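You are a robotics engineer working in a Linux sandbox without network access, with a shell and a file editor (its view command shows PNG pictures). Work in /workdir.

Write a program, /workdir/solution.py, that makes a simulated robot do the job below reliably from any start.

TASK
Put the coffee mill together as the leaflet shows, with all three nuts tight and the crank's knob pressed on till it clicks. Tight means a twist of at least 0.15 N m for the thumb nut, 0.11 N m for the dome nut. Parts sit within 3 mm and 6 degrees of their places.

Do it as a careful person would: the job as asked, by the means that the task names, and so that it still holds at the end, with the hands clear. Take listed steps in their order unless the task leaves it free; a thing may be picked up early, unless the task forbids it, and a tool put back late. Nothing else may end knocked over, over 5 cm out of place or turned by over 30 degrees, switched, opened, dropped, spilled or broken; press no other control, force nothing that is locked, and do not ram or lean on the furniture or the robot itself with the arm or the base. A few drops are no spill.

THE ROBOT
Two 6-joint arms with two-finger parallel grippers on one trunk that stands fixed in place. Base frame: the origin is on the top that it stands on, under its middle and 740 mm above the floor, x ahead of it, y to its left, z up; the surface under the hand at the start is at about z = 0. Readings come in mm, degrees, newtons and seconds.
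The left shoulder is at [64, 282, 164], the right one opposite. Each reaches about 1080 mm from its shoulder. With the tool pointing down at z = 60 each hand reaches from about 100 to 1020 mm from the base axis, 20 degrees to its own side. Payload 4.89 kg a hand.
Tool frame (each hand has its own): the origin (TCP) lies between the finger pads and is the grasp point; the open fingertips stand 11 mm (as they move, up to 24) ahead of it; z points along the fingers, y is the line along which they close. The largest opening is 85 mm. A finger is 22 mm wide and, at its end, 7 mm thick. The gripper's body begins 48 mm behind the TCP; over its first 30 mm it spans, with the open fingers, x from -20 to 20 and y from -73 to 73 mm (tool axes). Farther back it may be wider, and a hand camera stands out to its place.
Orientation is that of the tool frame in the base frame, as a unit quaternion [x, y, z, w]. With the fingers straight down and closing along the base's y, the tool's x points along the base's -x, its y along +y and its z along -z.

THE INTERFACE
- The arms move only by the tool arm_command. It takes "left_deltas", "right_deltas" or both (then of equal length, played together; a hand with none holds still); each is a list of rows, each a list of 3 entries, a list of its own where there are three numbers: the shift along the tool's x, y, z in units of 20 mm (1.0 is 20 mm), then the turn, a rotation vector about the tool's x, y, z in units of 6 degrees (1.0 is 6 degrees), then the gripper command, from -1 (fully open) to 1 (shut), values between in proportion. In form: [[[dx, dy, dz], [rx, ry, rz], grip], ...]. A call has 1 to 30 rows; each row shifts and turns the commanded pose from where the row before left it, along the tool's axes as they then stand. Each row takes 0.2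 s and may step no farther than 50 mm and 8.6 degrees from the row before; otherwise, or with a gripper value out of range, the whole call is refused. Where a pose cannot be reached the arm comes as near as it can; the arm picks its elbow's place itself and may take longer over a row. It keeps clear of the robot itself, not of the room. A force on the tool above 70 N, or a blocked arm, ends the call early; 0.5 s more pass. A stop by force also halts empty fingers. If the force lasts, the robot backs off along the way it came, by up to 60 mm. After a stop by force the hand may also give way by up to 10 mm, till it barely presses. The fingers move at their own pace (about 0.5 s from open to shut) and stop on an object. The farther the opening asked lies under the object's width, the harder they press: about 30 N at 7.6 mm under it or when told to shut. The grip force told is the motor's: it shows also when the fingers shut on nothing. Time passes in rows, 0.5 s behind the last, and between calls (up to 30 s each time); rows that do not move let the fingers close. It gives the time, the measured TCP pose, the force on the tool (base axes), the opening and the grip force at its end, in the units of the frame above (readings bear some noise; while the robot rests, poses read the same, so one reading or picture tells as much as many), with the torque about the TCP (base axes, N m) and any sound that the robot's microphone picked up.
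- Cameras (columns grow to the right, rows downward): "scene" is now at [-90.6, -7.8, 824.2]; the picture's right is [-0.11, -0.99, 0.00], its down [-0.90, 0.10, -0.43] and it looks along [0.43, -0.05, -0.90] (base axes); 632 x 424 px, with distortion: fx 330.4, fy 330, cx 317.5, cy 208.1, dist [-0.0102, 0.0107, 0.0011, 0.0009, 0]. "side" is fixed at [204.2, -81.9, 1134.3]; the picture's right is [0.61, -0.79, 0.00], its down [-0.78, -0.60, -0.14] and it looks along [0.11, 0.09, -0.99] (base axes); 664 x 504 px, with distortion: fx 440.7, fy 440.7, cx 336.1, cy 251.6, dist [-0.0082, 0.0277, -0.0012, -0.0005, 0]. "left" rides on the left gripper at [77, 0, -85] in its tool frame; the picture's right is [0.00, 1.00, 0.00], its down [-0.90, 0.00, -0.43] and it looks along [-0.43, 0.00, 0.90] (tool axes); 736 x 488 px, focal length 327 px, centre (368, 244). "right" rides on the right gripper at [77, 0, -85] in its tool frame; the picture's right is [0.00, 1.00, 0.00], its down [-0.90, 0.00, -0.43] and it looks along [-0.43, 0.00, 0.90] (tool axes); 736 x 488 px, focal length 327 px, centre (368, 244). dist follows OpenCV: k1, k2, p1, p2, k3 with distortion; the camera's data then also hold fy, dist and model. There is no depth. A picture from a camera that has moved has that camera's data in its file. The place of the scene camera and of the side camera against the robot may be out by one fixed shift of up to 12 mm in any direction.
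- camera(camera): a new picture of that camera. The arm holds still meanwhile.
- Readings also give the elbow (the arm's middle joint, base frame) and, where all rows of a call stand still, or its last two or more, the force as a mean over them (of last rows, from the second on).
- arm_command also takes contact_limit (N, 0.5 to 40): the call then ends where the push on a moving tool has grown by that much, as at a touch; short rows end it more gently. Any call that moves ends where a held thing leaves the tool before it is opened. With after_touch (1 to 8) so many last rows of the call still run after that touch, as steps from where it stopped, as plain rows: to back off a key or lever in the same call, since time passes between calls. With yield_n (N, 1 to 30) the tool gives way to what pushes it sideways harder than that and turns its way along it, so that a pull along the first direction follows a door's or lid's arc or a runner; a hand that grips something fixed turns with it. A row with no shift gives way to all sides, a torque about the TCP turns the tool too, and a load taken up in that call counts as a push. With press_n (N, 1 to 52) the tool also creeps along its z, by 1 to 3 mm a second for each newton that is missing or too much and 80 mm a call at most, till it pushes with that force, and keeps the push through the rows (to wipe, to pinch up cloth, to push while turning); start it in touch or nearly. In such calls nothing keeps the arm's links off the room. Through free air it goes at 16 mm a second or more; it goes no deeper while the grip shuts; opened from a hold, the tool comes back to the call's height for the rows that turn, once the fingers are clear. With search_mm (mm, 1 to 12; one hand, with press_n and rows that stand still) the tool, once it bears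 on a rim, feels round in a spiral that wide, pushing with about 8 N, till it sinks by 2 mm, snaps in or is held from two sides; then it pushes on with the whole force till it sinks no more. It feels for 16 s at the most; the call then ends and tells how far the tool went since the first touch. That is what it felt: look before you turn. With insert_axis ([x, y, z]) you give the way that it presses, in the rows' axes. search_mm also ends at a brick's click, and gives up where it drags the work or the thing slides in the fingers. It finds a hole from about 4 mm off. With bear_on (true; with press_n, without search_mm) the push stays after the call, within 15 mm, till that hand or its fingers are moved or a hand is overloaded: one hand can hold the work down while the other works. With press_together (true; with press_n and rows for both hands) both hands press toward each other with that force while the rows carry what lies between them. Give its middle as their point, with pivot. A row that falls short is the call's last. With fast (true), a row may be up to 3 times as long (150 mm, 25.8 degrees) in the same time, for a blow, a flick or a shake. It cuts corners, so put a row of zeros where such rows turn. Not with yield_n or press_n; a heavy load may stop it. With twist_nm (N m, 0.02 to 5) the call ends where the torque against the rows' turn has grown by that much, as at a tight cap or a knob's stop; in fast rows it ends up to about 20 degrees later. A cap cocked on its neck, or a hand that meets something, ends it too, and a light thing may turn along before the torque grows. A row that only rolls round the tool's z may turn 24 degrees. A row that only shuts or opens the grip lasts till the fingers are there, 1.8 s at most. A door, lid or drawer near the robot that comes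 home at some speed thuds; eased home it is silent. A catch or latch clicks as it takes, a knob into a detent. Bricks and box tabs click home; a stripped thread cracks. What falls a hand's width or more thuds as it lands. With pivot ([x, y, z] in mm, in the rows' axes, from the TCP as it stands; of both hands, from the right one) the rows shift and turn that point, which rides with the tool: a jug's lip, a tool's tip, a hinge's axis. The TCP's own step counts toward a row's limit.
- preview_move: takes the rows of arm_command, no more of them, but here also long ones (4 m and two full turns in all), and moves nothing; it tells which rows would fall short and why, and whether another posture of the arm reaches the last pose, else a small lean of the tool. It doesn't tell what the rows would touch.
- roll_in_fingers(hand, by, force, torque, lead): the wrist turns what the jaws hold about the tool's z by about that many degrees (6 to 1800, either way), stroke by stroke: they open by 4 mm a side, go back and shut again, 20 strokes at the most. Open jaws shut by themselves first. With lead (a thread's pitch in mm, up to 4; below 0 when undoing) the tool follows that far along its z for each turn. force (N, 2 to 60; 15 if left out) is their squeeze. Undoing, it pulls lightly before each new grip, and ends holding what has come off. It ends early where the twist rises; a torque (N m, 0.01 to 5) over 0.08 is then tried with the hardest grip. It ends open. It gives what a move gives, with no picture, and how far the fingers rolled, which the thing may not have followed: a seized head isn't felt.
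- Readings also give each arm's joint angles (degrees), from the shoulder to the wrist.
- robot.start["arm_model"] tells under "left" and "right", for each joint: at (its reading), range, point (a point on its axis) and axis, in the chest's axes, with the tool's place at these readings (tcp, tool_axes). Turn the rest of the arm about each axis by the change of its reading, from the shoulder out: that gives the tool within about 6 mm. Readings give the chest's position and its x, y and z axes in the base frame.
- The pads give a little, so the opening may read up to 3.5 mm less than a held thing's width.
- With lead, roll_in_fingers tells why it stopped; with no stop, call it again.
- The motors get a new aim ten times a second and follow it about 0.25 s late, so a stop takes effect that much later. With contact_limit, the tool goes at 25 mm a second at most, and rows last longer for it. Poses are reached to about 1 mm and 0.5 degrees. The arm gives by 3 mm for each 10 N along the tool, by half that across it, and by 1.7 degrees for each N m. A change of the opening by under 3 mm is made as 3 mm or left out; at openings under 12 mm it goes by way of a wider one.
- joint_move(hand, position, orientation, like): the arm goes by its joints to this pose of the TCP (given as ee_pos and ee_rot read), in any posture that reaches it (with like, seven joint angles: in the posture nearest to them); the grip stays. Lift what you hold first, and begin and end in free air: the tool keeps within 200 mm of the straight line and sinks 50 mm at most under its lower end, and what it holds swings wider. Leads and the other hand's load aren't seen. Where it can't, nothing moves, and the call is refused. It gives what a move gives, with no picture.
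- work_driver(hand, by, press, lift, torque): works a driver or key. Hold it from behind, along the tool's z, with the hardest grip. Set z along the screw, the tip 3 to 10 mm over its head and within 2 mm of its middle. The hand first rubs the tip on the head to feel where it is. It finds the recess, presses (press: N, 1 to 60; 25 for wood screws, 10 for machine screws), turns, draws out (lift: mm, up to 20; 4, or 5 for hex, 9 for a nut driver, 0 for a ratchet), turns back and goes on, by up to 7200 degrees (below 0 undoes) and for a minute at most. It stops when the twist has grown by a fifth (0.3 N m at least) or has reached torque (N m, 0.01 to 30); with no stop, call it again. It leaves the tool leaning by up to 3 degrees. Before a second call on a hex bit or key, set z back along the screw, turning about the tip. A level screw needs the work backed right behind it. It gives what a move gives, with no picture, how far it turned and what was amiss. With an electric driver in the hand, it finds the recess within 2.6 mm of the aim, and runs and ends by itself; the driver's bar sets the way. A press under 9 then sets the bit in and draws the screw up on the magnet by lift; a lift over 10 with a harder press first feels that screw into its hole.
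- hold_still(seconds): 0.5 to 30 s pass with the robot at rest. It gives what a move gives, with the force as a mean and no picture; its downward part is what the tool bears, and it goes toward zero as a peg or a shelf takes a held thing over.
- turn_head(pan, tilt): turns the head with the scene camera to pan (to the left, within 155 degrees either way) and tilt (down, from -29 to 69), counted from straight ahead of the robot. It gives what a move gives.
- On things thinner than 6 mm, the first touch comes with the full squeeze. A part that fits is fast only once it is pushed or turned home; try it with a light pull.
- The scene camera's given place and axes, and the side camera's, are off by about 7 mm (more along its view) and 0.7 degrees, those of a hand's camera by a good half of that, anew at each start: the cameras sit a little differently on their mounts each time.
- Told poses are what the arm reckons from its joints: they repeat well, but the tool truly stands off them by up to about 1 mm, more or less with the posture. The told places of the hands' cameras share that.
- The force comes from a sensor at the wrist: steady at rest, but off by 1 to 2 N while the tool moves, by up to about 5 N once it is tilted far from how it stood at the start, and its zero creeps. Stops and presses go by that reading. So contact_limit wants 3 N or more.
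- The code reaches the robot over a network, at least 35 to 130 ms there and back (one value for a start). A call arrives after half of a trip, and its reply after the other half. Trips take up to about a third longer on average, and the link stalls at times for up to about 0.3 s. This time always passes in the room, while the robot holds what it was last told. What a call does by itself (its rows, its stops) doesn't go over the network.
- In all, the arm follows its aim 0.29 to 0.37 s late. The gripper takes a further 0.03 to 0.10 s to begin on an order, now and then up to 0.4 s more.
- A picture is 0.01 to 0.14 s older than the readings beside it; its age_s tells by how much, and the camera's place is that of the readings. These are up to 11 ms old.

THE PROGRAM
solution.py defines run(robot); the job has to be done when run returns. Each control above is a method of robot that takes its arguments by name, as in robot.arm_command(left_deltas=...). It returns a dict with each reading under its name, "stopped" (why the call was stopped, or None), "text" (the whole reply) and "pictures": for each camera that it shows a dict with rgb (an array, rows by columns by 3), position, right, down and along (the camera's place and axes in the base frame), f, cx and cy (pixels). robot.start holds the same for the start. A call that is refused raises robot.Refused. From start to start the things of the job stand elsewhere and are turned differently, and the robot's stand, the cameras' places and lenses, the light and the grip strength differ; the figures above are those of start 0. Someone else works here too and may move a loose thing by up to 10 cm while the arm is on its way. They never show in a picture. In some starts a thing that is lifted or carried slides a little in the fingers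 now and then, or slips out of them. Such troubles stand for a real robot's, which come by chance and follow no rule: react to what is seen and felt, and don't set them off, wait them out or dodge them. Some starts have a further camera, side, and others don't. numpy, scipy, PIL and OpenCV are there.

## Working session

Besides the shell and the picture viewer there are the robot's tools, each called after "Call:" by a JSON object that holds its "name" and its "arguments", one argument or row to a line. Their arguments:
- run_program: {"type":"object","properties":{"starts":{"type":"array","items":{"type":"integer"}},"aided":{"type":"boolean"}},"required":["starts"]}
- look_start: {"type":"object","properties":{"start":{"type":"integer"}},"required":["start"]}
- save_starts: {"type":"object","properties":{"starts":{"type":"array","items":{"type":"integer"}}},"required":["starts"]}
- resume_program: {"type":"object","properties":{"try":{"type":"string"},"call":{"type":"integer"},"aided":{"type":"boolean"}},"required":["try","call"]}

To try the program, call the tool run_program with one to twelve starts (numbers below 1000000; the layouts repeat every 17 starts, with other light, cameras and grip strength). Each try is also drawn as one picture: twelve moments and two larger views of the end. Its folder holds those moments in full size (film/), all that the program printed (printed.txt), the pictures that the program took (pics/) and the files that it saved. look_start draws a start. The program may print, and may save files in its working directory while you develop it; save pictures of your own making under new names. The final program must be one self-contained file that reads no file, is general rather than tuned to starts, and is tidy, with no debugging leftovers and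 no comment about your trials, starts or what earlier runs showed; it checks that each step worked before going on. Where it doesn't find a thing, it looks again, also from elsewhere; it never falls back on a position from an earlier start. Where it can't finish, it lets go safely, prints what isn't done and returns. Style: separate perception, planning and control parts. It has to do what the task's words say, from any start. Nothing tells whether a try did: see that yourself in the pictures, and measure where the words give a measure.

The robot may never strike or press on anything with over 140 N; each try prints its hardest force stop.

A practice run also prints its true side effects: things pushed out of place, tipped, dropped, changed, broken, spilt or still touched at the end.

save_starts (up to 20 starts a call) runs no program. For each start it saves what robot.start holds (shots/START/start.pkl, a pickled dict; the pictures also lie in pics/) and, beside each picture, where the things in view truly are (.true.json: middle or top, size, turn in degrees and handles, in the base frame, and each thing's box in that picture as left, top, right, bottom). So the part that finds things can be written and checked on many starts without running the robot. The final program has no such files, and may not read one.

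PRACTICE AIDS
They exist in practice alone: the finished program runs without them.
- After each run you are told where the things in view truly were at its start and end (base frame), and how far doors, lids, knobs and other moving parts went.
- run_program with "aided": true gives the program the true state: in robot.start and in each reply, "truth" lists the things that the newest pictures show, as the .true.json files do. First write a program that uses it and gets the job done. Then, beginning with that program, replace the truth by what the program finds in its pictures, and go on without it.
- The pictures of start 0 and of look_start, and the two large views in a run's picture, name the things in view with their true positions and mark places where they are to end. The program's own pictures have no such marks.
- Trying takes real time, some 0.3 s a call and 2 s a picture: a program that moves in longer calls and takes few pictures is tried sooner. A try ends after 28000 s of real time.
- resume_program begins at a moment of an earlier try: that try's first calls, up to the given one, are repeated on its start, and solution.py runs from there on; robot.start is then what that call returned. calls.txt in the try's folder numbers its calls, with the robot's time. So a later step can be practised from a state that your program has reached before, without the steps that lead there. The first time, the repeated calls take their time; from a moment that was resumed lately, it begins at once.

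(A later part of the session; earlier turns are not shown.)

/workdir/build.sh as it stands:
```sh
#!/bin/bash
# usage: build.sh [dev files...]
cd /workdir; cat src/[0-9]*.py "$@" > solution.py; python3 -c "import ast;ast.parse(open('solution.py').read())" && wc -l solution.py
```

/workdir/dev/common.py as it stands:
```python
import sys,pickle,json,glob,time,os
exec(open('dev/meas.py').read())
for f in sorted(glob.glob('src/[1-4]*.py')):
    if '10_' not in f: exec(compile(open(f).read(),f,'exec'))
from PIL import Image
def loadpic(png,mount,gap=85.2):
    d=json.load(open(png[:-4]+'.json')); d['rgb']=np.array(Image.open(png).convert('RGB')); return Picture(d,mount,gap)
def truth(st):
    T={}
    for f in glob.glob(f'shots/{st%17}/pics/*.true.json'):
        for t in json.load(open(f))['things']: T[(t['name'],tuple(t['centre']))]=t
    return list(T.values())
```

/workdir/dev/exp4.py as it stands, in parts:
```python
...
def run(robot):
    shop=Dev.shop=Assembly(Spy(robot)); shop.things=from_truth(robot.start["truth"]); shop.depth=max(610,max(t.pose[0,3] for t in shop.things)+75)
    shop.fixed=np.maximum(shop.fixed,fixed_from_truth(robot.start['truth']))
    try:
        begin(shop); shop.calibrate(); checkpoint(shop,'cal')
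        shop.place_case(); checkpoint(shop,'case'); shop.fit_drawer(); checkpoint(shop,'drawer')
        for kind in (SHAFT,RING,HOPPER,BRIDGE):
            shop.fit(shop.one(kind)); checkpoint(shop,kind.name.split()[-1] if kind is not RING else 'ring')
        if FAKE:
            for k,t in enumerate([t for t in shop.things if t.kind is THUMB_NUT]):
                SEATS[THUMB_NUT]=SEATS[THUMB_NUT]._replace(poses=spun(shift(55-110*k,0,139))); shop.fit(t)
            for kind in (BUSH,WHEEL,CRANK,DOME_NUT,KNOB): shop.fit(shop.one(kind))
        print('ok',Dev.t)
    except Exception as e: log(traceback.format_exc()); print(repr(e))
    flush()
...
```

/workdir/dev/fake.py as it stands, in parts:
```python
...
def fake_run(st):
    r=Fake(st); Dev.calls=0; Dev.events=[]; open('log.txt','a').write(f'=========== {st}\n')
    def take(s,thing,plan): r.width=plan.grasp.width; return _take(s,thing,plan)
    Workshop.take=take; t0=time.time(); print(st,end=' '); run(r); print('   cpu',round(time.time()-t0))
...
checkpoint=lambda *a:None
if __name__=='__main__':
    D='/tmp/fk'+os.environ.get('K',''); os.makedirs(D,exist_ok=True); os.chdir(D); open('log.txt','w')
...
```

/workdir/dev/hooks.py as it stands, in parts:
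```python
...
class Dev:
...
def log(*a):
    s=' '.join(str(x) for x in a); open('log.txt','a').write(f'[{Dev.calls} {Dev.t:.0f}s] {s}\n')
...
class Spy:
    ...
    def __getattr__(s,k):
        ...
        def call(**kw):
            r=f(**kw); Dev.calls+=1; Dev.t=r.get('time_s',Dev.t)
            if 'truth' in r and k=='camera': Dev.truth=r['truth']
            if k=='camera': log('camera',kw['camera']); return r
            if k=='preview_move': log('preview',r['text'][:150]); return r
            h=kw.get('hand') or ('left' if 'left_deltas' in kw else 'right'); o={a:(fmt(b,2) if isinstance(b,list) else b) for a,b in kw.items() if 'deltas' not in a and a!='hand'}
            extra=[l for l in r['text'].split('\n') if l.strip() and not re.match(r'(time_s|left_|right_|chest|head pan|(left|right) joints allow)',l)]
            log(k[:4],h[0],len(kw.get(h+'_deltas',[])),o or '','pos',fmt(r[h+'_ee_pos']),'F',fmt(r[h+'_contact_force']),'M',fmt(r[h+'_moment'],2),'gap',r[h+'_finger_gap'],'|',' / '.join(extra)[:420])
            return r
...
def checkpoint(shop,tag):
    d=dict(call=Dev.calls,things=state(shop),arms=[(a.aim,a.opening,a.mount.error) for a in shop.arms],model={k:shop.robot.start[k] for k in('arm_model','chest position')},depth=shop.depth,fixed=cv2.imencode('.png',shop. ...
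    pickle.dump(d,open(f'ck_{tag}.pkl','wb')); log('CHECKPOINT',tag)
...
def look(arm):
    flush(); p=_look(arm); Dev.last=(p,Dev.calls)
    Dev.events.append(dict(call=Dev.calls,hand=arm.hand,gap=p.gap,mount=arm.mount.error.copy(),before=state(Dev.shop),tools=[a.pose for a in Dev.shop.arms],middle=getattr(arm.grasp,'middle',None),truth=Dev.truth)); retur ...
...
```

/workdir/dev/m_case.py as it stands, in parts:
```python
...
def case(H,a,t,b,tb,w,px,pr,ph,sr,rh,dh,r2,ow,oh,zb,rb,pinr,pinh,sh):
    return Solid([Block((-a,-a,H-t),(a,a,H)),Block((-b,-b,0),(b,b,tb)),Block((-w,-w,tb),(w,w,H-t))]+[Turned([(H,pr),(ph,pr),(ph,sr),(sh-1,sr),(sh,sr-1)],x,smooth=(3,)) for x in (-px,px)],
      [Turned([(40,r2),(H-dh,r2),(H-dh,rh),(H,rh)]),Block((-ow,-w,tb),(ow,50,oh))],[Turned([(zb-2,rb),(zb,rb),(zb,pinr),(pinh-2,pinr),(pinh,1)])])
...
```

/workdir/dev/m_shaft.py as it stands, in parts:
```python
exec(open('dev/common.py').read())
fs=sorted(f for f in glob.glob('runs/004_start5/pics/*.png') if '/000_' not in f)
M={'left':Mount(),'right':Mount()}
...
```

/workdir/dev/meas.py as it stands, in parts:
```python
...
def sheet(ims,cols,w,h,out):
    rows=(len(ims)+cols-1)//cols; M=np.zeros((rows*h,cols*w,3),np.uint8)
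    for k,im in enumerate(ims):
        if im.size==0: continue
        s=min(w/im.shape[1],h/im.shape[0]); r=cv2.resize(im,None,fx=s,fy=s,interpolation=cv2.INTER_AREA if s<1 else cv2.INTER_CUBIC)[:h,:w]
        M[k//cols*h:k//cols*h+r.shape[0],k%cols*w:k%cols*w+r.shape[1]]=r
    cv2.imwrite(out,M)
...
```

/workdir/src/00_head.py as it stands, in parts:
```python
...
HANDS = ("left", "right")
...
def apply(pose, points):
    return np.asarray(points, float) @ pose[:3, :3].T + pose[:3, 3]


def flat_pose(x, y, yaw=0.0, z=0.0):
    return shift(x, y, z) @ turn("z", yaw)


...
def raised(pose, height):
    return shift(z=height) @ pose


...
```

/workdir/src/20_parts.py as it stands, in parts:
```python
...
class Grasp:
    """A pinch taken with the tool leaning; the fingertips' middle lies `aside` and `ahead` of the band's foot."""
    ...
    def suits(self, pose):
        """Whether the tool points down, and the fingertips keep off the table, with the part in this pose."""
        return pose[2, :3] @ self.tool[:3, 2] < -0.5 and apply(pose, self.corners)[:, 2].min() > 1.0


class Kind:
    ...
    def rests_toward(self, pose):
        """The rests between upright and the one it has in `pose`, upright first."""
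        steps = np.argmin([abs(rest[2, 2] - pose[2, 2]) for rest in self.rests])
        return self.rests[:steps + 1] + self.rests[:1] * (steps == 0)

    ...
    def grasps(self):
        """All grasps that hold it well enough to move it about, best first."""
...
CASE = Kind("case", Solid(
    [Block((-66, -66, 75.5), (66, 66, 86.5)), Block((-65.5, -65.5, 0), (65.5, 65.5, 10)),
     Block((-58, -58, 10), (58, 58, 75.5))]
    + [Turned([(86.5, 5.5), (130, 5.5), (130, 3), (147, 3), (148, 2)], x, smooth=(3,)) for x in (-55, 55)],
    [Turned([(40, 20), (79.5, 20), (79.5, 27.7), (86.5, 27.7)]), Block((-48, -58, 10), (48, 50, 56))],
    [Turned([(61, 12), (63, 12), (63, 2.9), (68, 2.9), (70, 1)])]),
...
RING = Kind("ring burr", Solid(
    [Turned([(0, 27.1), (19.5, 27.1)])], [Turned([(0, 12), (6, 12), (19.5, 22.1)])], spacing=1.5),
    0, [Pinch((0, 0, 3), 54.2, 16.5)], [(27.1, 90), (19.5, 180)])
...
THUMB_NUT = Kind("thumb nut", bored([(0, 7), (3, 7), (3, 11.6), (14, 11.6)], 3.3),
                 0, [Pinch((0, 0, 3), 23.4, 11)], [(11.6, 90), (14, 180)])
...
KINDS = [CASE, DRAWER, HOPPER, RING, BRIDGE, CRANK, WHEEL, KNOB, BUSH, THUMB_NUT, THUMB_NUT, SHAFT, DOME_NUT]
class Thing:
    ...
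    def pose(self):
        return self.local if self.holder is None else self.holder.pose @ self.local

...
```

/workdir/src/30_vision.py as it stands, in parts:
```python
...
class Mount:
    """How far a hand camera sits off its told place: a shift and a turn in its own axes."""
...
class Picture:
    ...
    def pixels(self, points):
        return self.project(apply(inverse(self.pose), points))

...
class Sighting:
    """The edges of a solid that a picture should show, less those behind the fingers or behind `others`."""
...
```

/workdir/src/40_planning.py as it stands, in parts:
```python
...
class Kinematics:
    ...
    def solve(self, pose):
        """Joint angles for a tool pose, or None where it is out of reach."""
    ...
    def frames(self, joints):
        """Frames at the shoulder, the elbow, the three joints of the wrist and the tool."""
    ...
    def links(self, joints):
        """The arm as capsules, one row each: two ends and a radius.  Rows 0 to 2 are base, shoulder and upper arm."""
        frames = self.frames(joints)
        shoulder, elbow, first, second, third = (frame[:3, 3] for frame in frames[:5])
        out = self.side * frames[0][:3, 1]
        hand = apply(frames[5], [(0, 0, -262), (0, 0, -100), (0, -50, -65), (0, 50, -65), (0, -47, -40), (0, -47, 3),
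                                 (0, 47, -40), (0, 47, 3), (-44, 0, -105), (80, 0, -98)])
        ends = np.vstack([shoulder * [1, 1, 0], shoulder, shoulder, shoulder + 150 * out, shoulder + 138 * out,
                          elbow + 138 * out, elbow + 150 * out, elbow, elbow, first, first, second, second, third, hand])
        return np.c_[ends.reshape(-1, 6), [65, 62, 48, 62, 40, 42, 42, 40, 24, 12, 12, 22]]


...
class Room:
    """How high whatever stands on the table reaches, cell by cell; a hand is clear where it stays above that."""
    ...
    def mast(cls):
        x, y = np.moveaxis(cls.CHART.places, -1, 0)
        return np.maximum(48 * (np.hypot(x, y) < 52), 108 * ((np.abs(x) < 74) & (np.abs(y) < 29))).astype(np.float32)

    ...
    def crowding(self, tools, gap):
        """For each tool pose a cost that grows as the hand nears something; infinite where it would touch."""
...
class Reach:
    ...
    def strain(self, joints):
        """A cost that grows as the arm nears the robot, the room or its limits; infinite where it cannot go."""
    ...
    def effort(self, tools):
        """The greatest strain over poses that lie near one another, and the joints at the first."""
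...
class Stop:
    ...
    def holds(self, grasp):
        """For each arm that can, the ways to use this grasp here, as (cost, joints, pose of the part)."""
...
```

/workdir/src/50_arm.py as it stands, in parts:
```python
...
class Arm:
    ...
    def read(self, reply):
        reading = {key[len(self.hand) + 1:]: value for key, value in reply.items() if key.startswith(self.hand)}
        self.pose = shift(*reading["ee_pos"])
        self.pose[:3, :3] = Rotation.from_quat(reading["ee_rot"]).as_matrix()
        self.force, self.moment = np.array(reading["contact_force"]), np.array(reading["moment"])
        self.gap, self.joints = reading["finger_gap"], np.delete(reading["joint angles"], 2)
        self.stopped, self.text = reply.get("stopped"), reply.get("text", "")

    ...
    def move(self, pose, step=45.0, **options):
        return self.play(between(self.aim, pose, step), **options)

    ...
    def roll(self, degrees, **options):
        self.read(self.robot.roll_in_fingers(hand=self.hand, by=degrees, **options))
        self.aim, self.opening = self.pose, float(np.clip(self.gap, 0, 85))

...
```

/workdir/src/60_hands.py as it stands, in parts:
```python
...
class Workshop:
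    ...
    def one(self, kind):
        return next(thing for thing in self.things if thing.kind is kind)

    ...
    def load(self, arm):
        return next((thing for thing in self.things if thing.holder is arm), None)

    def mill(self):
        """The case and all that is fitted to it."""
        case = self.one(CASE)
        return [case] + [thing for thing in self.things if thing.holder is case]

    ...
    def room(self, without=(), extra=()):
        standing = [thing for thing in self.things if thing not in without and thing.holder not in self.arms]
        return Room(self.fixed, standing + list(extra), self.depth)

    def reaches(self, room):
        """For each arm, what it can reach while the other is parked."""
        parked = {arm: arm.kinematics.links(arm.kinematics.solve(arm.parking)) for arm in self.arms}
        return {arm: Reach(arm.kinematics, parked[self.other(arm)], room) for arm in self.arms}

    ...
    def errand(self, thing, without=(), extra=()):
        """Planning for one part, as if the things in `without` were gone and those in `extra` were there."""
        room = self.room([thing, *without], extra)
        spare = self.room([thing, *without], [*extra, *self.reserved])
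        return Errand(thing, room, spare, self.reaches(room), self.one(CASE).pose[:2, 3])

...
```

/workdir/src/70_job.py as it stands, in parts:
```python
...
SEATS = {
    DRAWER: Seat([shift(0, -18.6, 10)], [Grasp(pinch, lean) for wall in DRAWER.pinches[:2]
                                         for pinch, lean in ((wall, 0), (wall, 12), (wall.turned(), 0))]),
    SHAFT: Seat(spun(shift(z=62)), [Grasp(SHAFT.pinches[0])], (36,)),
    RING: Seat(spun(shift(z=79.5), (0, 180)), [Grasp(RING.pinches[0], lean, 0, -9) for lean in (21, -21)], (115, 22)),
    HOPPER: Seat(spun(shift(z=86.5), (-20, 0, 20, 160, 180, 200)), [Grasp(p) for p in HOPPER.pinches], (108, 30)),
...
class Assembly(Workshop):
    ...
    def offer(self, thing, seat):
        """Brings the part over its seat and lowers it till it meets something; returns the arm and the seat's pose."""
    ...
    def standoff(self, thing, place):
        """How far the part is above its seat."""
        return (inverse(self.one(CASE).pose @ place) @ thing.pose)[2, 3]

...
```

```bash
cd /workdir; sed -i 's/steps = np.argmin(\[abs(rest\[2, 2\] - pose\[2, 2\]) for rest in self.rests\])/steps = int(np.argmin([abs(rest[2, 2] - pose[2, 2]) for rest in self.rests]))/' src/20_parts.py; ./build.sh dev/hooks.py dev/exp4.py; OMP_NUM_THREADS=1 python3 dev/fake.py 14; grep -E "TAKE|Error|Failed|line" /tmp/fk/log.txt | cut -c1-170 | tail -12
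cat > /tmp/t1.py <<'E'
exec(open('dev/common.py').read())
g=Grasp(RING.pinches[0],21,0,-9); print(g.tool, g.corners, g.suits(np.eye(4)))
r=Room(Room.mast(),[],610); print(r.crowding([flat_pose(300,0)@g.tool],g.opening))
E
python3 /tmp/t1.py
```

```text
1551 solution.py
14 StepFailed('no hand can bring the ring burr to its place')
   cpu 12
[16 35s] TAKE case right cost 0.9 lean 0 touch 14.0 yaw 6>-30 from (274 35 0) to (320 0 0) cpu 10
[25 50s] TAKE drawer left cost 1.4 lean 0 touch 23.5 yaw 14>-120 from (333 229 0) to (251 -120 13) cpu 10
[44 85s] TAKE burr shaft left cost 0.5 lean 0.0 touch 24.0 yaw -123>-135 from (400 -136 0) to (320 0 62) cpu 11
  File "solution.py", line 1543, in run
  File "solution.py", line 1437, in fit
  File "solution.py", line 1416, in offer
  File "solution.py", line 1291, in fetch
StepFailed: no hand can bring the ring burr to its place
[[ -0.93358043   0.           0.35836795 -10.45746632]
 [  0.           1.           0.           0.        ]
 [ -0.35836795   0.          -0.93358043  30.24263115]
 [  0.           0.           0.           1.        ]] [[  7.04407315   0.          15.34427128]
 [-13.49469624   0.           7.46017639]] True
[0.]
```

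```bash
cd /workdir; cat > /tmp/t1.py <<'E'
import sys; sys.argv=['x']
src=open('/workdir/dev/fake.py').read().replace("if __name__=='__main__':","if 0:"); exec(src)
os.chdir('/tmp/fk'); fake_run(14)
s=Dev.shop; th=s.one(RING); seat=SEATS[RING]; case=s.one(CASE); e=s.errand(th)
for g in seat.grasps:
  for p in seat.poses:
    T=case.pose@p@g.tool
    print(g.suits(case.pose@p), s.room([th]+s.mill()).crowding([T],g.opening), [r.effort([T,raised(T,115)]) for r in e.reaches.values()])
  print({a.hand:len(v) for a,v in e.here.holds(g).items()})
E
python3 /tmp/t1.py
```

```text
14 StepFailed('no hand can bring the ring burr to its place')
   cpu 12
True [0.] [(inf, None), (inf, None)]
True [0.] [(inf, None), (inf, None)]
{'left': 4, 'right': 4}
True [0.] [(inf, None), (inf, None)]
True [0.] [(inf, None), (inf, None)]
{'left': 8, 'right': 8}
```

```bash
cd /workdir; cat >> /tmp/t1.py <<'E'
g=seat.grasps[0]; T=case.pose@seat.poses[0]@g.tool; print(T.round(2))
for r in e.reaches.values():
    for t in (T,raised(T,115)):
        j=r.kinematics.solve(t); print(j, r.strain(j))
E
python3 /tmp/t1.py | tail -8
```

```text
[ 45.62338553   3.77872419 133.34806583 157.41520096  95.53841532
  14.63168669] inf
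[ 45.62338553  -7.97082384 123.52575665 135.84334376  95.53841532
  14.63168669] 0.0
[ 53.89246288  10.89985292 118.71420027 131.95277984 110.87521437
  83.46158145] inf
[ 53.89246288   2.3022063  108.97804378 113.61897672 110.87521437
  83.46158145] 0.0
```

```bash
cd /workdir; python3 - <<'E'
s=open('src/40_planning.py').read()
s=s.replace('''        hand = apply(frames[5], [(0, 0, -262), (0, 0, -100), (0, -50, -65), (0, 50, -65), (0, -47, -40), (0, -47, 3),
                                 (0, 47, -40), (0, 47, 3), (-44, 0, -105), (80, 0, -98)])''','''        hand = apply(frames[5], [(0, 0, -262), (0, 0, -170), (0, 0, -170), (0, 0, -100), (0, -50, -65), (0, 50, -65),
                                 (0, -47, -40), (0, -47, 3), (0, 47, -40), (0, 47, 3), (-44, 0, -105), (80, 0, -98)])''').replace("42, 42, 40, 24, 12","42, 42, 40, 40, 24, 12")
open('src/40_planning.py','w').write(s)
E
./build.sh dev/hooks.py dev/exp4.py; cat > dev/allfake.sh <<'E'
#!/bin/bash
cd /workdir; export OMP_NUM_THREADS=1
K=2 timeout 560 python3 dev/fake.py 9 10 11 12 13 14 15 16 > /tmp/o2.txt 2>&1 &
timeout 560 python3 dev/fake.py 0 1 2 3 4 5 6 7 8 | paste - -; wait; cat /tmp/o2.txt | paste - -
E
chmod +x dev/allfake.sh; dev/allfake.sh
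```

```text
1551 solution.py
0 ok 391.84999999999184	   cpu 29
1 ok 351.5999999999933	   cpu 21
2 ok 352.6999999999935	   cpu 16
3 ok 326.8499999999942	   cpu 17
4 StepFailed('no hand can get at the bridge')	   cpu 48
5 ok 354.0499999999934	   cpu 14
6 ok 349.39999999999355	   cpu 20
7 StepFailed('no hand can get at the bridge')	   cpu 17
8 ok 377.8499999999922	   cpu 20
9 StepFailed('no hand can get at the setting wheel')	   cpu 18
10 ok 358.2499999999933	   cpu 22
11 ok 390.0499999999918	   cpu 26
12 ok 390.74999999999136	   cpu 17
13 ok 355.19999999999317	   cpu 28
14 ok 347.74999999999346	   cpu 15
15 ok 348.5999999999936	   cpu 20
16 ok 380.0999999999925	   cpu 21
```

```bash
cd /workdir; python3 - <<'E'
s=open('/workdir/dev/exp4.py').read()
s=s.replace('''        print('ok',Dev.t)''','''        else:
            nut=shop.one(THUMB_NUT); arm,place=shop.offer(nut,SEATS[THUMB_NUT]); shop.standoff(nut,place); arm.look(); checkpoint(shop,'nutoffer')
            for k in range(3):
                arm.roll(1800,force=15,torque=0.22,lead=1.0); arm.look()
                if arm.stopped: break
            arm.move(raised(arm.aim,60)); arm.look()
        print('ok',Dev.t)''')
open('/workdir/dev/exp4.py','w').write(s)
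s=open('/workdir/dev/hooks.py').read()
s=s.replace("(left|right) joints allow)',l)]","(left|right) joints allow|.*joints allow a turn)',l)]")
open('/workdir/dev/hooks.py','w').write(s)
E
./build.sh dev/hooks.py dev/exp4.py
```

```text
1557 solution.py
```

Call:
{"name": "run_program", "arguments": {
  "starts": [1,3,5,14],
  "aided": true
}}

```text
start 1: the program ran to its end; ended at 131 s after 60 calls; force stops 0; side effects: none; picture: runs/011_start1/film.png
truly, at the start (base frame, mm): coffee mill case middle [333.0, -72.0, 74.0], turned -97.0 degrees; grounds drawer middle [374.0, 89.0, 23.0], turned 87.0 degrees; burr shaft middle [329.0, -273.0, 58.0], turned 61.0 degrees; ring burr middle [150.0, 50.0, 10.0], turned 44.0 degrees; copper hopper middle [524.0, -351.0, 20.0], turned -133.0 degrees; mill bridge middle [252.0, 116.0, 5.0], turned -85.0 degrees; nylon bush middle [451.0, -12.0, 5.0], turned 54.0 degrees; setting wheel middle [208.0, -305.0, 4.0], turned -131.0 degrees; mill crank middle [125.0, 178.0, 13.0], turned -52.0 degrees; thumb nut middle [439.0, 193.0, 7.0], turned 86.0 degrees; thumb nut middle [304.0, 254.0, 7.0], turned -147.0 degrees; dome nut middle [219.0, -198.0, 10.0], turned -88.0 degrees; crank knob middle [322.0, -354.0, 15.0], turned -60.0 degrees; mill leaflet middle [623.0, -26.0, 133.0], turned -88.0 degrees
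truly, at the end (base frame, mm): coffee mill case middle [344.0, -60.0, 74.0], turned -90.0 degrees; grounds drawer middle [207.0, -59.0, 23.0], turned -90.0 degrees; burr shaft middle [344.0, -59.0, 120.0], turned 73.0 degrees; ring burr middle [150.0, 50.0, 10.0], turned 44.0 degrees; copper hopper middle [524.0, -351.0, 20.0], turned -133.0 degrees; mill bridge middle [252.0, 116.0, 5.0], turned -85.0 degrees; nylon bush middle [451.0, -12.0, 5.0], turned 54.0 degrees; setting wheel middle [208.0, -305.0, 4.0], turned -131.0 degrees; mill crank middle [125.0, 178.0, 13.0], turned -52.0 degrees; thumb nut middle [439.0, 193.0, 7.0], turned 86.0 degrees; thumb nut middle [304.0, 254.0, 7.0], turned -147.0 degrees; dome nut middle [219.0, -198.0, 10.0], turned -88.0 degrees; crank knob middle [322.0, -354.0, 15.0], turned -60.0 degrees; spacer sleeve middle [445.0, 485.0, 22.0], turned 90.0 degrees; espresso coffee pod middle [345.0, 433.0, 22.0], turned -64.0 degrees; espresso coffee pod middle [345.0, 515.0, 22.0], turned -81.0 degrees
StepFailed('the right arm stopped on its way: it fell short')

start 3: the program ran to its end; ended at 135 s after 65 calls; force stops 0; side effects: none; picture: runs/011_start3/film.png
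truly, at the start (base frame, mm): coffee mill case middle [346.0, 45.0, 74.0], turned -99.0 degrees; grounds drawer middle [192.0, 4.0, 23.0], turned 178.0 degrees; burr shaft middle [87.0, -37.0, 58.0], turned -69.0 degrees; ring burr middle [418.0, 175.0, 10.0], turned -77.0 degrees; copper hopper middle [435.0, -94.0, 20.0], turned -91.0 degrees; mill bridge middle [426.0, 444.0, 5.0], turned 3.0 degrees; nylon bush middle [202.0, 153.0, 5.0], turned -90.0 degrees; setting wheel middle [335.0, -199.0, 4.0], turned 146.0 degrees; mill crank middle [168.0, 252.0, 13.0], turned 173.0 degrees; thumb nut middle [377.0, 382.0, 7.0], turned 9.0 degrees; thumb nut middle [300.0, 209.0, 7.0], turned 30.0 degrees; dome nut middle [457.0, -181.0, 10.0], turned -179.0 degrees; crank knob middle [186.0, -221.0, 15.0], turned 17.0 degrees; spacer sleeve middle [445.0, 585.0, 22.0], turned 90.0 degrees; mill leaflet middle [623.0, 61.0, 133.0], turned -88.0 degrees; carousel leaflet middle [636.0, 840.0, 133.0], turned -90.0 degrees
truly, at the end (base frame, mm): coffee mill case middle [347.0, 47.0, 74.0], turned -102.0 degrees; grounds drawer middle [209.0, 54.0, 23.0], turned -97.0 degrees; burr shaft middle [347.0, 47.0, 120.0], turned -116.0 degrees; ring burr middle [347.0, 47.0, 90.0], turned -85.0 degrees; copper hopper middle [435.0, -94.0, 20.0], turned -91.0 degrees; mill bridge middle [426.0, 444.0, 5.0], turned 3.0 degrees; nylon bush middle [202.0, 153.0, 5.0], turned -90.0 degrees; setting wheel middle [335.0, -199.0, 4.0], turned 146.0 degrees; mill crank middle [168.0, 252.0, 13.0], turned 173.0 degrees; thumb nut middle [377.0, 382.0, 7.0], turned 9.0 degrees; thumb nut middle [300.0, 209.0, 7.0], turned 30.0 degrees; dome nut middle [457.0, -181.0, 10.0],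 turned -179.0 degrees; crank knob middle [186.0, -221.0, 15.0], turned 17.0 degrees; mill leaflet middle [623.0, 61.0, 133.0], turned -88.0 degrees; tap leaflet middle [434.0, -670.0, 133.0], turned -90.0 degrees
StepFailed('the left arm stopped on its way: it fell short')

start 5: the program ran to its end; ended at 83 s after 34 calls; force stops 0; side effects: none; picture: runs/011_start5/film.png
truly, at the start (base frame, mm): coffee mill case middle [346.0, -7.0, 74.0], turned 57.0 degrees; grounds drawer middle [81.0, 187.0, 23.0], turned 47.0 degrees; burr shaft middle [399.0, -381.0, 58.0], turned -173.0 degrees; ring burr middle [234.0, -341.0, 10.0], turned -92.0 degrees; copper hopper middle [386.0, -177.0, 20.0], turned -77.0 degrees; mill bridge middle [496.0, 263.0, 5.0], turned 63.0 degrees; nylon bush middle [374.0, 123.0, 5.0], turned 12.0 degrees; setting wheel middle [198.0, -75.0, 4.0], turned -136.0 degrees; mill crank middle [321.0, 233.0, 13.0], turned 74.0 degrees; thumb nut middle [472.0, 49.0, 7.0], turned 27.0 degrees; thumb nut middle [223.0, 10.0, 7.0], turned 89.0 degrees; dome nut middle [224.0, -160.0, 10.0], turned 116.0 degrees; crank knob middle [478.0, -320.0, 15.0], turned 117.0 degrees; mill leaflet middle [619.0, -90.0, 133.0], turned -90.0 degrees
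truly, at the end (base frame, mm): coffee mill case middle [358.0, 4.0, 74.0], turned -135.0 degrees; grounds drawer middle [81.0, 187.0, 23.0], turned 47.0 degrees; burr shaft middle [399.0, -381.0, 58.0], turned -173.0 degrees; ring burr middle [234.0, -341.0, 10.0], turned -92.0 degrees; copper hopper middle [386.0, -177.0, 20.0], turned -77.0 degrees; mill bridge middle [496.0, 263.0, 5.0], turned 63.0 degrees; nylon bush middle [374.0, 123.0, 5.0], turned 12.0 degrees; setting wheel middle [198.0, -75.0, 4.0], turned -136.0 degrees; mill crank middle [321.0, 233.0, 13.0], turned 74.0 degrees; thumb nut middle [381.0, 201.0, 7.0], turned 30.0 degrees; thumb nut middle [223.0, 10.0, 7.0], turned 89.0 degrees; dome nut middle [224.0, -160.0, 10.0], turned 116.0 degrees; crank knob middle [478.0, -320.0, 15.0], turned 117.0 degrees; mill leaflet middle [619.0, -90.0, 133.0], turned -90.0 degrees; spacer sleeve middle [445.0, 435.0, 22.0], turned 90.0 degrees; espresso coffee pod middle [345.0, 383.0, 22.0], turned -64.0 degrees
Lost('the case came down on something')

start 14: the program ran to its end; ended at 86 s after 39 calls; force stops 0; side effects: mill drawer is still touched; picture: runs/011_start14/film.png
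truly, at the start (base frame, mm): coffee mill case middle [274.0, 35.0, 74.0], turned 6.0 degrees; grounds drawer middle [333.0, 229.0, 23.0], turned 104.0 degrees; burr shaft middle [400.0, -136.0, 58.0], turned 42.0 degrees; ring burr middle [136.0, -13.0, 10.0], turned -62.0 degrees; copper hopper middle [532.0, -378.0, 20.0], turned -23.0 degrees; mill bridge middle [515.0, 275.0, 5.0], turned 170.0 degrees; nylon bush middle [490.0, 194.0, 5.0], turned 73.0 degrees; setting wheel middle [344.0, -327.0, 4.0], turned 69.0 degrees; mill crank middle [435.0, 91.0, 13.0], turned 82.0 degrees; thumb nut middle [145.0, 261.0, 7.0], turned -55.0 degrees; thumb nut middle [225.0, 155.0, 7.0], turned -15.0 degrees; dome nut middle [414.0, -218.0, 10.0], turned 96.0 degrees; crank knob middle [219.0, -262.0, 15.0], turned 17.0 degrees; mill leaflet middle [632.0, -20.0, 133.0], turned -90.0 degrees; espresso coffee pod middle [345.0, 483.0, 22.0], turned -64.0 degrees; spacer sleeve middle [445.0, 535.0, 22.0], turned 90.0 degrees
truly, at the end (base frame, mm): coffee mill case middle [320.0, -6.0, 79.0], turned -29.0 degrees; grounds drawer middle [277.0, -80.0, 31.0], turned -32.0 degrees; burr shaft middle [400.0, -136.0, 58.0], turned 42.0 degrees; ring burr middle [136.0, -13.0, 10.0], turned -62.0 degrees; copper hopper middle [532.0, -378.0, 20.0], turned -23.0 degrees; mill bridge middle [515.0, 275.0, 5.0], turned 170.0 degrees; nylon bush middle [490.0, 194.0, 5.0], turned 73.0 degrees; setting wheel middle [344.0, -327.0, 4.0], turned 69.0 degrees; mill crank middle [435.0, 91.0, 13.0], turned 82.0 degrees; thumb nut middle [145.0, 261.0, 7.0], turned -55.0 degrees; thumb nut middle [225.0, 155.0, 7.0], turned -15.0 degrees; dome nut middle [414.0, -218.0,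 10.0], turned 96.0 degrees; crank knob middle [219.0, -262.0, 15.0], turned 17.0 degrees; tap leaflet middle [434.0, -720.0, 133.0], turned -90.0 degrees; mill leaflet middle [632.0, -20.0, 133.0], turned -90.0 degrees
StepFailed('the left arm stopped on its way: it fell short')
```

```bash
cd /workdir; cat > dev/lg.sh <<'E'
#!/bin/bash
# lg.sh run start from to : compact log
grep -vE "camera|Traceback|File |\^\^|~~|^    [a-z]" runs/$1_start$2/log.txt | awk -v a=$3 -v b=$4 '{n=substr($1,2)+0; if(n>=a&&n<=b) print}' | sed -e "s/'contact_limit'/cl/; s/stopped in row/ROW/; s/(right hand)//; s/(left hand)//; s/the force on the tool changed by as much.*/touch/; s/arm_ //; s/ | *$//" | cut -c1-${5:-190}
E
chmod +x dev/lg.sh; dev/lg.sh 011 14 16 99; echo; dev/lg.sh 011 3 16 99
```

```text
[16 38s]     spot case True change (0.37 -0.49 0.25 -0.00 0.00 0.05) at (274.9 36.1 -1.3) sup 0.77
[16 38s] CHECKPOINT cal
[16 38s] TAKE case right cost 0.9 lean 0 touch 14.0 yaw 6>-30 from (275 36 -1) to (320 0 0) cpu 12
[17 44s] r 1  pos (273.9 35.9 210.5) F (0.2 -0.6 0.3) M (0.09 0.02 0.00) gap 85.2
[18 46s] r 6  pos (278.6 -5.2 172.6) F (0.2 0.2 0.5) M (-0.02 0.03 0.04) gap 65.2
[19 46s]     spot case True change (0.28 -0.24 0.32 0.00 0.00 0.04) at (275.0 36.0 -0.4) sup 0.79
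[20 50s] r 17 {cl: 8.0} pos (278.8 -5.5 93.0) F (0.0 -0.5 0.4) M (0.08 0.00 0.03) gap 65.2
[21 52s] r 1  pos (278.7 -5.9 93.1) F (-0.1 -0.3 0.1) M (-0.01 -0.03 0.04) gap 47.6
[22 55s] r 9  pos (298.8 -36.7 117.9) F (0.0 -1.0 -7.8) M (-0.16 0.18 0.03) gap 47.6
[23 55s]     gauge case None change (-0.70 0.13 1.21 0.47 -0.42 0.22) at (320.1 -1.7 23.7) sup 0.83
[24 57s] r 6 {cl: 4.0} pos (298.6 -37.2 93.4) F (-0.6 -0.8 -5.7) M (-0.12 0.00 0.03) gap 47.6 | ROW 6 : touch
[25 58s] r 1  pos (298.7 -37.1 93.5) F (0.0 -0.4 -0.1) M (0.07 -0.01 0.01) gap 65.2
[25 58s] CHECKPOINT case
[25 58s] TAKE drawer left cost 1.4 lean 0 touch 23.5 yaw 14>-120 from (333 229 0) to (251 -120 13) cpu 13
[26 63s] r 17  pos (429.7 -468.6 381.7) F (0.2 -0.2 0.0) M (0.03 0.05 0.00) gap 65.2
[27 64s] l 1  pos (430.4 469.8 380.1) F (-0.3 0.0 0.0) M (0.01 -0.07 0.01) gap 85.2
[28 67s] l 12  pos (357.9 189.9 88.5) F (-0.7 0.1 0.4) M (-0.01 -0.08 0.02) gap 24.8
[29 67s]     spot drawer True change (2.89 0.33 0.43 0.00 0.00 0.40) at (335.9 229.3 0.4) sup 0.63
[30 70s] l 11 {cl: 8.0} pos (361.1 190.6 40.8) F (-0.5 0.0 0.3) M (0.00 -0.07 0.03) gap 24.8
[31 71s] l 1  pos (361.1 190.6 40.8) F (-0.9 0.5 0.3) M (-0.01 -0.11 0.05) gap 4.8
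[32 77s] l 26  pos (204.3 -114.9 58.0) F (-0.8 0.2 -0.8) M (-0.03 -0.08 0.04) gap 4.8
[33 77s]     gauge drawer None change (-0.45 0.26 1.18 -0.29 0.20 -0.13) at (250.1 -125.4 16.5) sup 0.62
[33 77s]     spot case True change (0.33 -5.83 -0.30 0.00 -0.00 -2.11) at (320.3 -5.8 -0.3) sup 0.44
[34 81s] l 16 {cl: 4.0} pos (231.7 -66.6 54.4) F (-0.2 0.4 -0.3) M (-0.06 -0.12 0.04) gap 4.8 | ROW 14 : touch
[35 82s] l 2 {cl: 3.0} pos (231.6 -66.7 54.1) F (-1.4 0.3 0.2) M (-0.07 -0.22 0.02) gap 4.8 | ROW 2 : touch
[37 83s] l 1  pos (231.6 -66.7 54.1) F (-0.9 0.3 0.0) M (-0.06 -0.13 0.02) gap 24.8
[38 84s] l 2  pos (231.1 -66.3 109.2) F (-1.1 -0.1 0.2) M (0.01 -0.15 0.00) gap 24.8
[39 86s] l 5  pos (239.9 -135.7 53.8) F (-1.8 0.8 11.8) M (0.09 -0.21 0.02) gap 0.0

[16 39s]     spot case True change (1.51 0.19 0.43 -0.00 0.00 0.11) at (346.3 44.4 -1.2) sup 0.78
[16 39s] CHECKPOINT cal
[16 39s] CHECKPOINT case
[16 39s] TAKE drawer right cost 1.4 lean 0 touch 23.5 yaw -92>-9 from (192 4 0) to (210 66 12) cpu 11
[17 45s] r 1  pos (344.9 44.0 209.7) F (-0.2 0.1 -0.2) M (0.01 -0.04 -0.01) gap 85.1
[18 48s] r 11  pos (148.1 19.5 89.3) F (0.0 -0.2 0.6) M (0.05 0.01 0.01) gap 24.3
[19 48s]     spot drawer True change (0.04 -0.37 0.27 -0.00 -0.00 0.32) at (192.0 3.6 0.3) sup 0.65
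[20 50s] r 11 {cl: 8.0} pos (148.5 18.5 41.0) F (-0.4 0.5 0.3) M (-0.04 -0.07 0.01) gap 24.3
[21 52s] r 1  pos (148.5 18.5 41.0) F (-0.3 0.2 0.5) M (-0.03 -0.01 0.01) gap 4.8
[22 56s] r 18  pos (183.5 24.8 58.3) F (-0.2 -0.4 -0.4) M (0.05 -0.02 0.01) gap 4.8
[23 56s]     gauge drawer None change (0.99 -0.08 2.58 0.12 2.33 -0.08) at (203.1 65.7 15.1) sup 0.55
[23 56s]     spot case True change (1.52 4.88 0.06 -0.00 0.00 6.47) at (347.8 49.2 -0.8) sup 0.80
[24 58s] r 16 {cl: 4.0} pos (200.4 11.1 56.6) F (0.4 0.1 -0.5) M (-0.05 -0.06 0.00) gap 4.8 | ROW 5 : touch
[25 59s] r 2 {cl: 3.0} pos (200.3 11.1 56.3) F (-0.3 0.4 -1.4) M (-0.07 -0.07 0.00) gap 4.8 | ROW 2 : touch
[27 60s] r 1  pos (200.2 11.1 56.3) F (-0.2 0.5 -0.4) M (-0.06 -0.07 0.00) gap 25.0
[28 61s] r 2  pos (200.1 10.8 109.2) F (0.0 0.2 -1.1) M (-0.01 -0.02 -0.02) gap 25.0
[29 63s] r 4  pos (195.4 55.4 48.3) F (-0.3 0.2 0.7) M (-0.04 -0.06 0.00) gap 0.0
[31 66s] r 13 {cl: 6.0} pos (257.2 52.5 48.0) F (-0.4 0.4 -0.8) M (-0.05 -0.07 0.00) gap 0.0
[33 67s] r 2  pos (212.0 54.8 73.2) F (0.4 0.0 -1.2) M (0.02 0.05 0.02) gap 0.0
[34 67s]     spot case False change (0.00 0.00 0.00 0.00 0.00 0.00) at (347.8 49.2 -0.8) sup -0.15
[34 67s] CHECKPOINT drawer
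[34 67s] TAKE burr shaft right cost 1.8 lean 0.0 touch 24.0 yaw 126>88 from (87 -37 0) to (348 49 61) cpu 12
[35 69s] r 2  pos (212.6 54.3 133.6) F (0.1 1.0 -0.6) M (-0.10 0.00 0.01) gap 0.0
[36 73s] r 19  pos (88.2 -37.9 161.7) F (0.1 0.6 0.1) M (-0.07 -0.02 0.01) gap 33.9
[37 73s]     spot burr shaft True change (-0.33 0.11 -0.00 -0.00 0.00 0.00) at (86.7 -36.9 -0.0) sup 0.71
[38 77s] r 14 {cl: 8.0} pos (87.7 -37.4 96.2) F (0.0 0.6 0.5) M (-0.06 0.00 0.04) gap 33.9
[39 78s] r 1  pos (87.7 -37.5 96.2) F (-0.1 -0.1 0.7) M (-0.04 0.03 0.02) gap 12.2
[40 81s] r 13  pos (348.8 48.6 192.9) F (-0.1 0.2 -1.3) M (-0.02 -0.03 0.02) gap 12.2
[41 81s]     gauge burr shaft None change (-0.64 -0.07 0.23 0.09 -0.00 -0.00) at (348.6 49.7 97.0) sup 0.64
[41 81s]     spot case True change (-1.26 -4.38 -0.25 -0.00 0.00 -6.39) at (346.5 44.8 -1.0) sup 0.75
[42 84s] r 10 {cl: 4.0} pos (347.5 44.1 158.2) F (-0.1 0.0 -1.1) M (0.01 -0.04 0.02) gap 12.2 | ROW 10 : touch
[42 84s]     STANDOFF burr shaft 0.8
[44 85s] r 1  pos (347.4 44.1 158.4) F (-0.1 -0.1 0.4) M (0.02 -0.04 0.03) gap 33.9
[45 86s] r 2  pos (347.1 44.0 218.7) F (-0.2 0.0 -0.7) M (0.02 -0.04 -0.01) gap 33.9
[46 86s]     spot case True change (0.29 -0.00 -0.09 0.00 0.00 -0.01) at (346.8 44.8 -1.1) sup 0.72
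[46 86s] CHECKPOINT shaft
[46 86s] TAKE ring burr left cost 2.7 lean 21 touch 7.2 yaw -92>-99 from (418 175 0) to (347 45 78) cpu 13
[47 91s] r 18  pos (428.3 -470.8 379.6) F (0.3 0.8 -0.3) M (-0.10 0.04 0.00) gap 33.9
[48 92s] l 1  pos (430.6 469.4 379.7) F (0.2 -0.1 0.0) M (0.02 0.01 -0.01) gap 85.1
[49 96s] l 14  pos (418.0 184.4 70.2) F (-0.4 1.1 0.3) M (-0.14 -0.05 0.03) gap 72.3
[50 96s]     spot ring burr True change (-1.54 -2.20 -0.27 0.00 0.00 0.00) at (416.5 172.8 -0.3) sup 0.69
[51 98s] l 10 {cl: 8.0} pos (416.5 181.9 29.5) F (-0.6 1.1 0.8) M (-0.10 -0.09 0.04) gap 72.3
[52 100s] l 1  pos (416.5 182.0 29.8) F (-0.6 1.4 1.0) M (-0.14 -0.14 0.07) gap 52.5
[53 103s] l 12  pos (348.0 54.0 223.2) F (-0.6 0.6 -0.7) M (-0.01 -0.09 0.05) gap 51.8
[54 103s]     gauge ring burr None change (0.84 0.10 -0.33 0.04 1.17 -0.00) at (346.6 43.8 193.6) sup 0.14
[54 103s]     spot case True change (-1.48 -1.65 -0.63 -0.00 0.00 0.02) at (345.3 43.2 -1.7) sup 0.71
[55 108s] l 20 {cl: 4.0} pos (346.9 51.7 130.3) F (-0.7 1.2 -0.8) M (-0.09 -0.10 0.06) gap 51.8
[56 108s]     gauge ring burr None change (0.30 -0.19 0.85 -0.04 1.84 0.00) at (344.8 40.8 99.7) sup 0.09
[56 108s]     spot case True change (-0.38 -0.35 0.54 -0.00 0.00 -0.04) at (345.0 42.8 -1.2) sup 0.63
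[57 110s] l 7 {cl: 4.0} pos (346.7 52.5 117.1) F (-1.0 1.2 -1.2) M (-0.09 -0.15 0.07) gap 51.8 | ROW 6 : touch
[57 110s]     STANDOFF ring burr 8.4
[59 128s] l 2 {'press_n': 10, 'insert_axis': '(0.41 0.00 0.91)', 'search_mm': 3} pos (347.8 54.7 110.0) F (-5.8 5.0 7.0) M (-0.04 -0.15 0.15) gap 51.8 | the left tool went since the first to
[59 128s]     STANDOFF ring burr 1.2
[61 129s] l 1  pos (347.8 54.6 110.1) F (-0.9 1.1 0.7) M (-0.12 -0.14 0.06) gap 73.0
[62 130s] l 2  pos (348.7 53.9 167.1) F (-0.8 1.5 -0.3) M (-0.21 -0.11 0.05) gap 73.0
[63 130s]     spot case True change (1.03 2.00 0.26 0.00 0.00 -2.96) at (346.0 44.8 -0.9) sup 0.66
[63 130s] CHECKPOINT ring
[63 130s] TAKE hopper left cost 1.0 lean 0.0 touch 15.0 yaw -166>-122 from (435 -94 0) to (346 45 86) cpu 15
[64 132s] l 1  pos (348.3 54.1 205.7) F (-1.0 1.2 0.4) M (-0.14 -0.14 0.05) gap 73.0
[65 135s] l 14  pos (450.9 -138.9 84.7) F (0.0 -0.7 0.8) M (0.08 -0.02 0.00) gap 22.4
```

```bash
cd /workdir; cat > dev/ev.py <<'E'
# ev.py run start call[:kinds] ... -> v/e.png ; overlays of the program's belief after each look
exec(open('dev/common.py').read())
K={k.name:k for k in KINDS}
def load_events(run,st):
    D=f'runs/{run}_start{st}'; ev=pickle.load(open(D+'/events.pkl','rb'))
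    files=sorted(f for f in glob.glob(D+'/pics/*.png') if not os.path.basename(f).startswith('000') and ('left' in f or 'right' in f))
    files=files[-len(ev):]
    for e,f in zip(ev,files): e['file']=f
    return {e['call']:e for e in ev}
def picture(e):
    m=Mount(); m.error=e['mount']; return loadpic(e['file'],m,e['gap'])
def placed(e,which='after'):
    st=e[which]; p=picture(e); tools=dict(zip(HANDS,e['tools'])); tools[e['hand']]=p.tool
    cs=[(h,l) for n,h,l in st if n=='case']; case=None if not cs else cs[0][1] if cs[0][0] is None else tools[cs[0][0]]@cs[0][1]
    return [(K[n],l if h is None else (case if h=='case' else tools[h])@l,h) for n,h,l in st]
def draw(p,items,scale=2,crop=None,color=(0,255,0),every=2):
    im=cv2.resize(p.rgb,None,fx=scale,fy=scale,interpolation=cv2.INTER_CUBIC)[...,::-1].copy()
    for k,(S,P) in enumerate(items):
        s=Sighting(p,S,P,items[:k]+items[k+1:])
        if len(s.points):
            for u in ((p.pixels(apply(P,s.points))+0.5)*scale-0.5)[::every]: cv2.circle(im,(int(round(u[0])),int(round(u[1]))),1,color,-1)
    if crop: x,y,w,h=[int(c*scale) for c in crop]; im=im[y:y+h,x:x+w]
    return im
if __name__=='__main__':
    ims=[]; crop=eval(os.environ.get('CROP','None')); W,H=(736,488) if crop is None else (int(crop[2]*600/crop[3]),600) if len(sys.argv)<5 else (int(crop[2]*450/crop[3]),450)
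    for a in sys.argv[1:]:
        run,st,c=a.split(':')[:3]; e=load_events(run,st)[int(c)]; p=picture(e)
        im=draw(p,[] if a.endswith(':n') else [(k.solid,P) for k,P,h in placed(e,'before' if a.endswith(':b') else 'after')],3 if crop else 2,crop)
        cv2.putText(im,a,(10,40),0,1.2,(0,255,255),2); ims.append(im)
    sheet(ims,min(len(ims),int(os.environ.get('COLS',2))),W,H,'v/e.png')
E
python3 dev/ev.py 011:3:23 011:3:26 011:3:32 011:14:23 011:14:33 011:14:36
```

```text
(no output)
```

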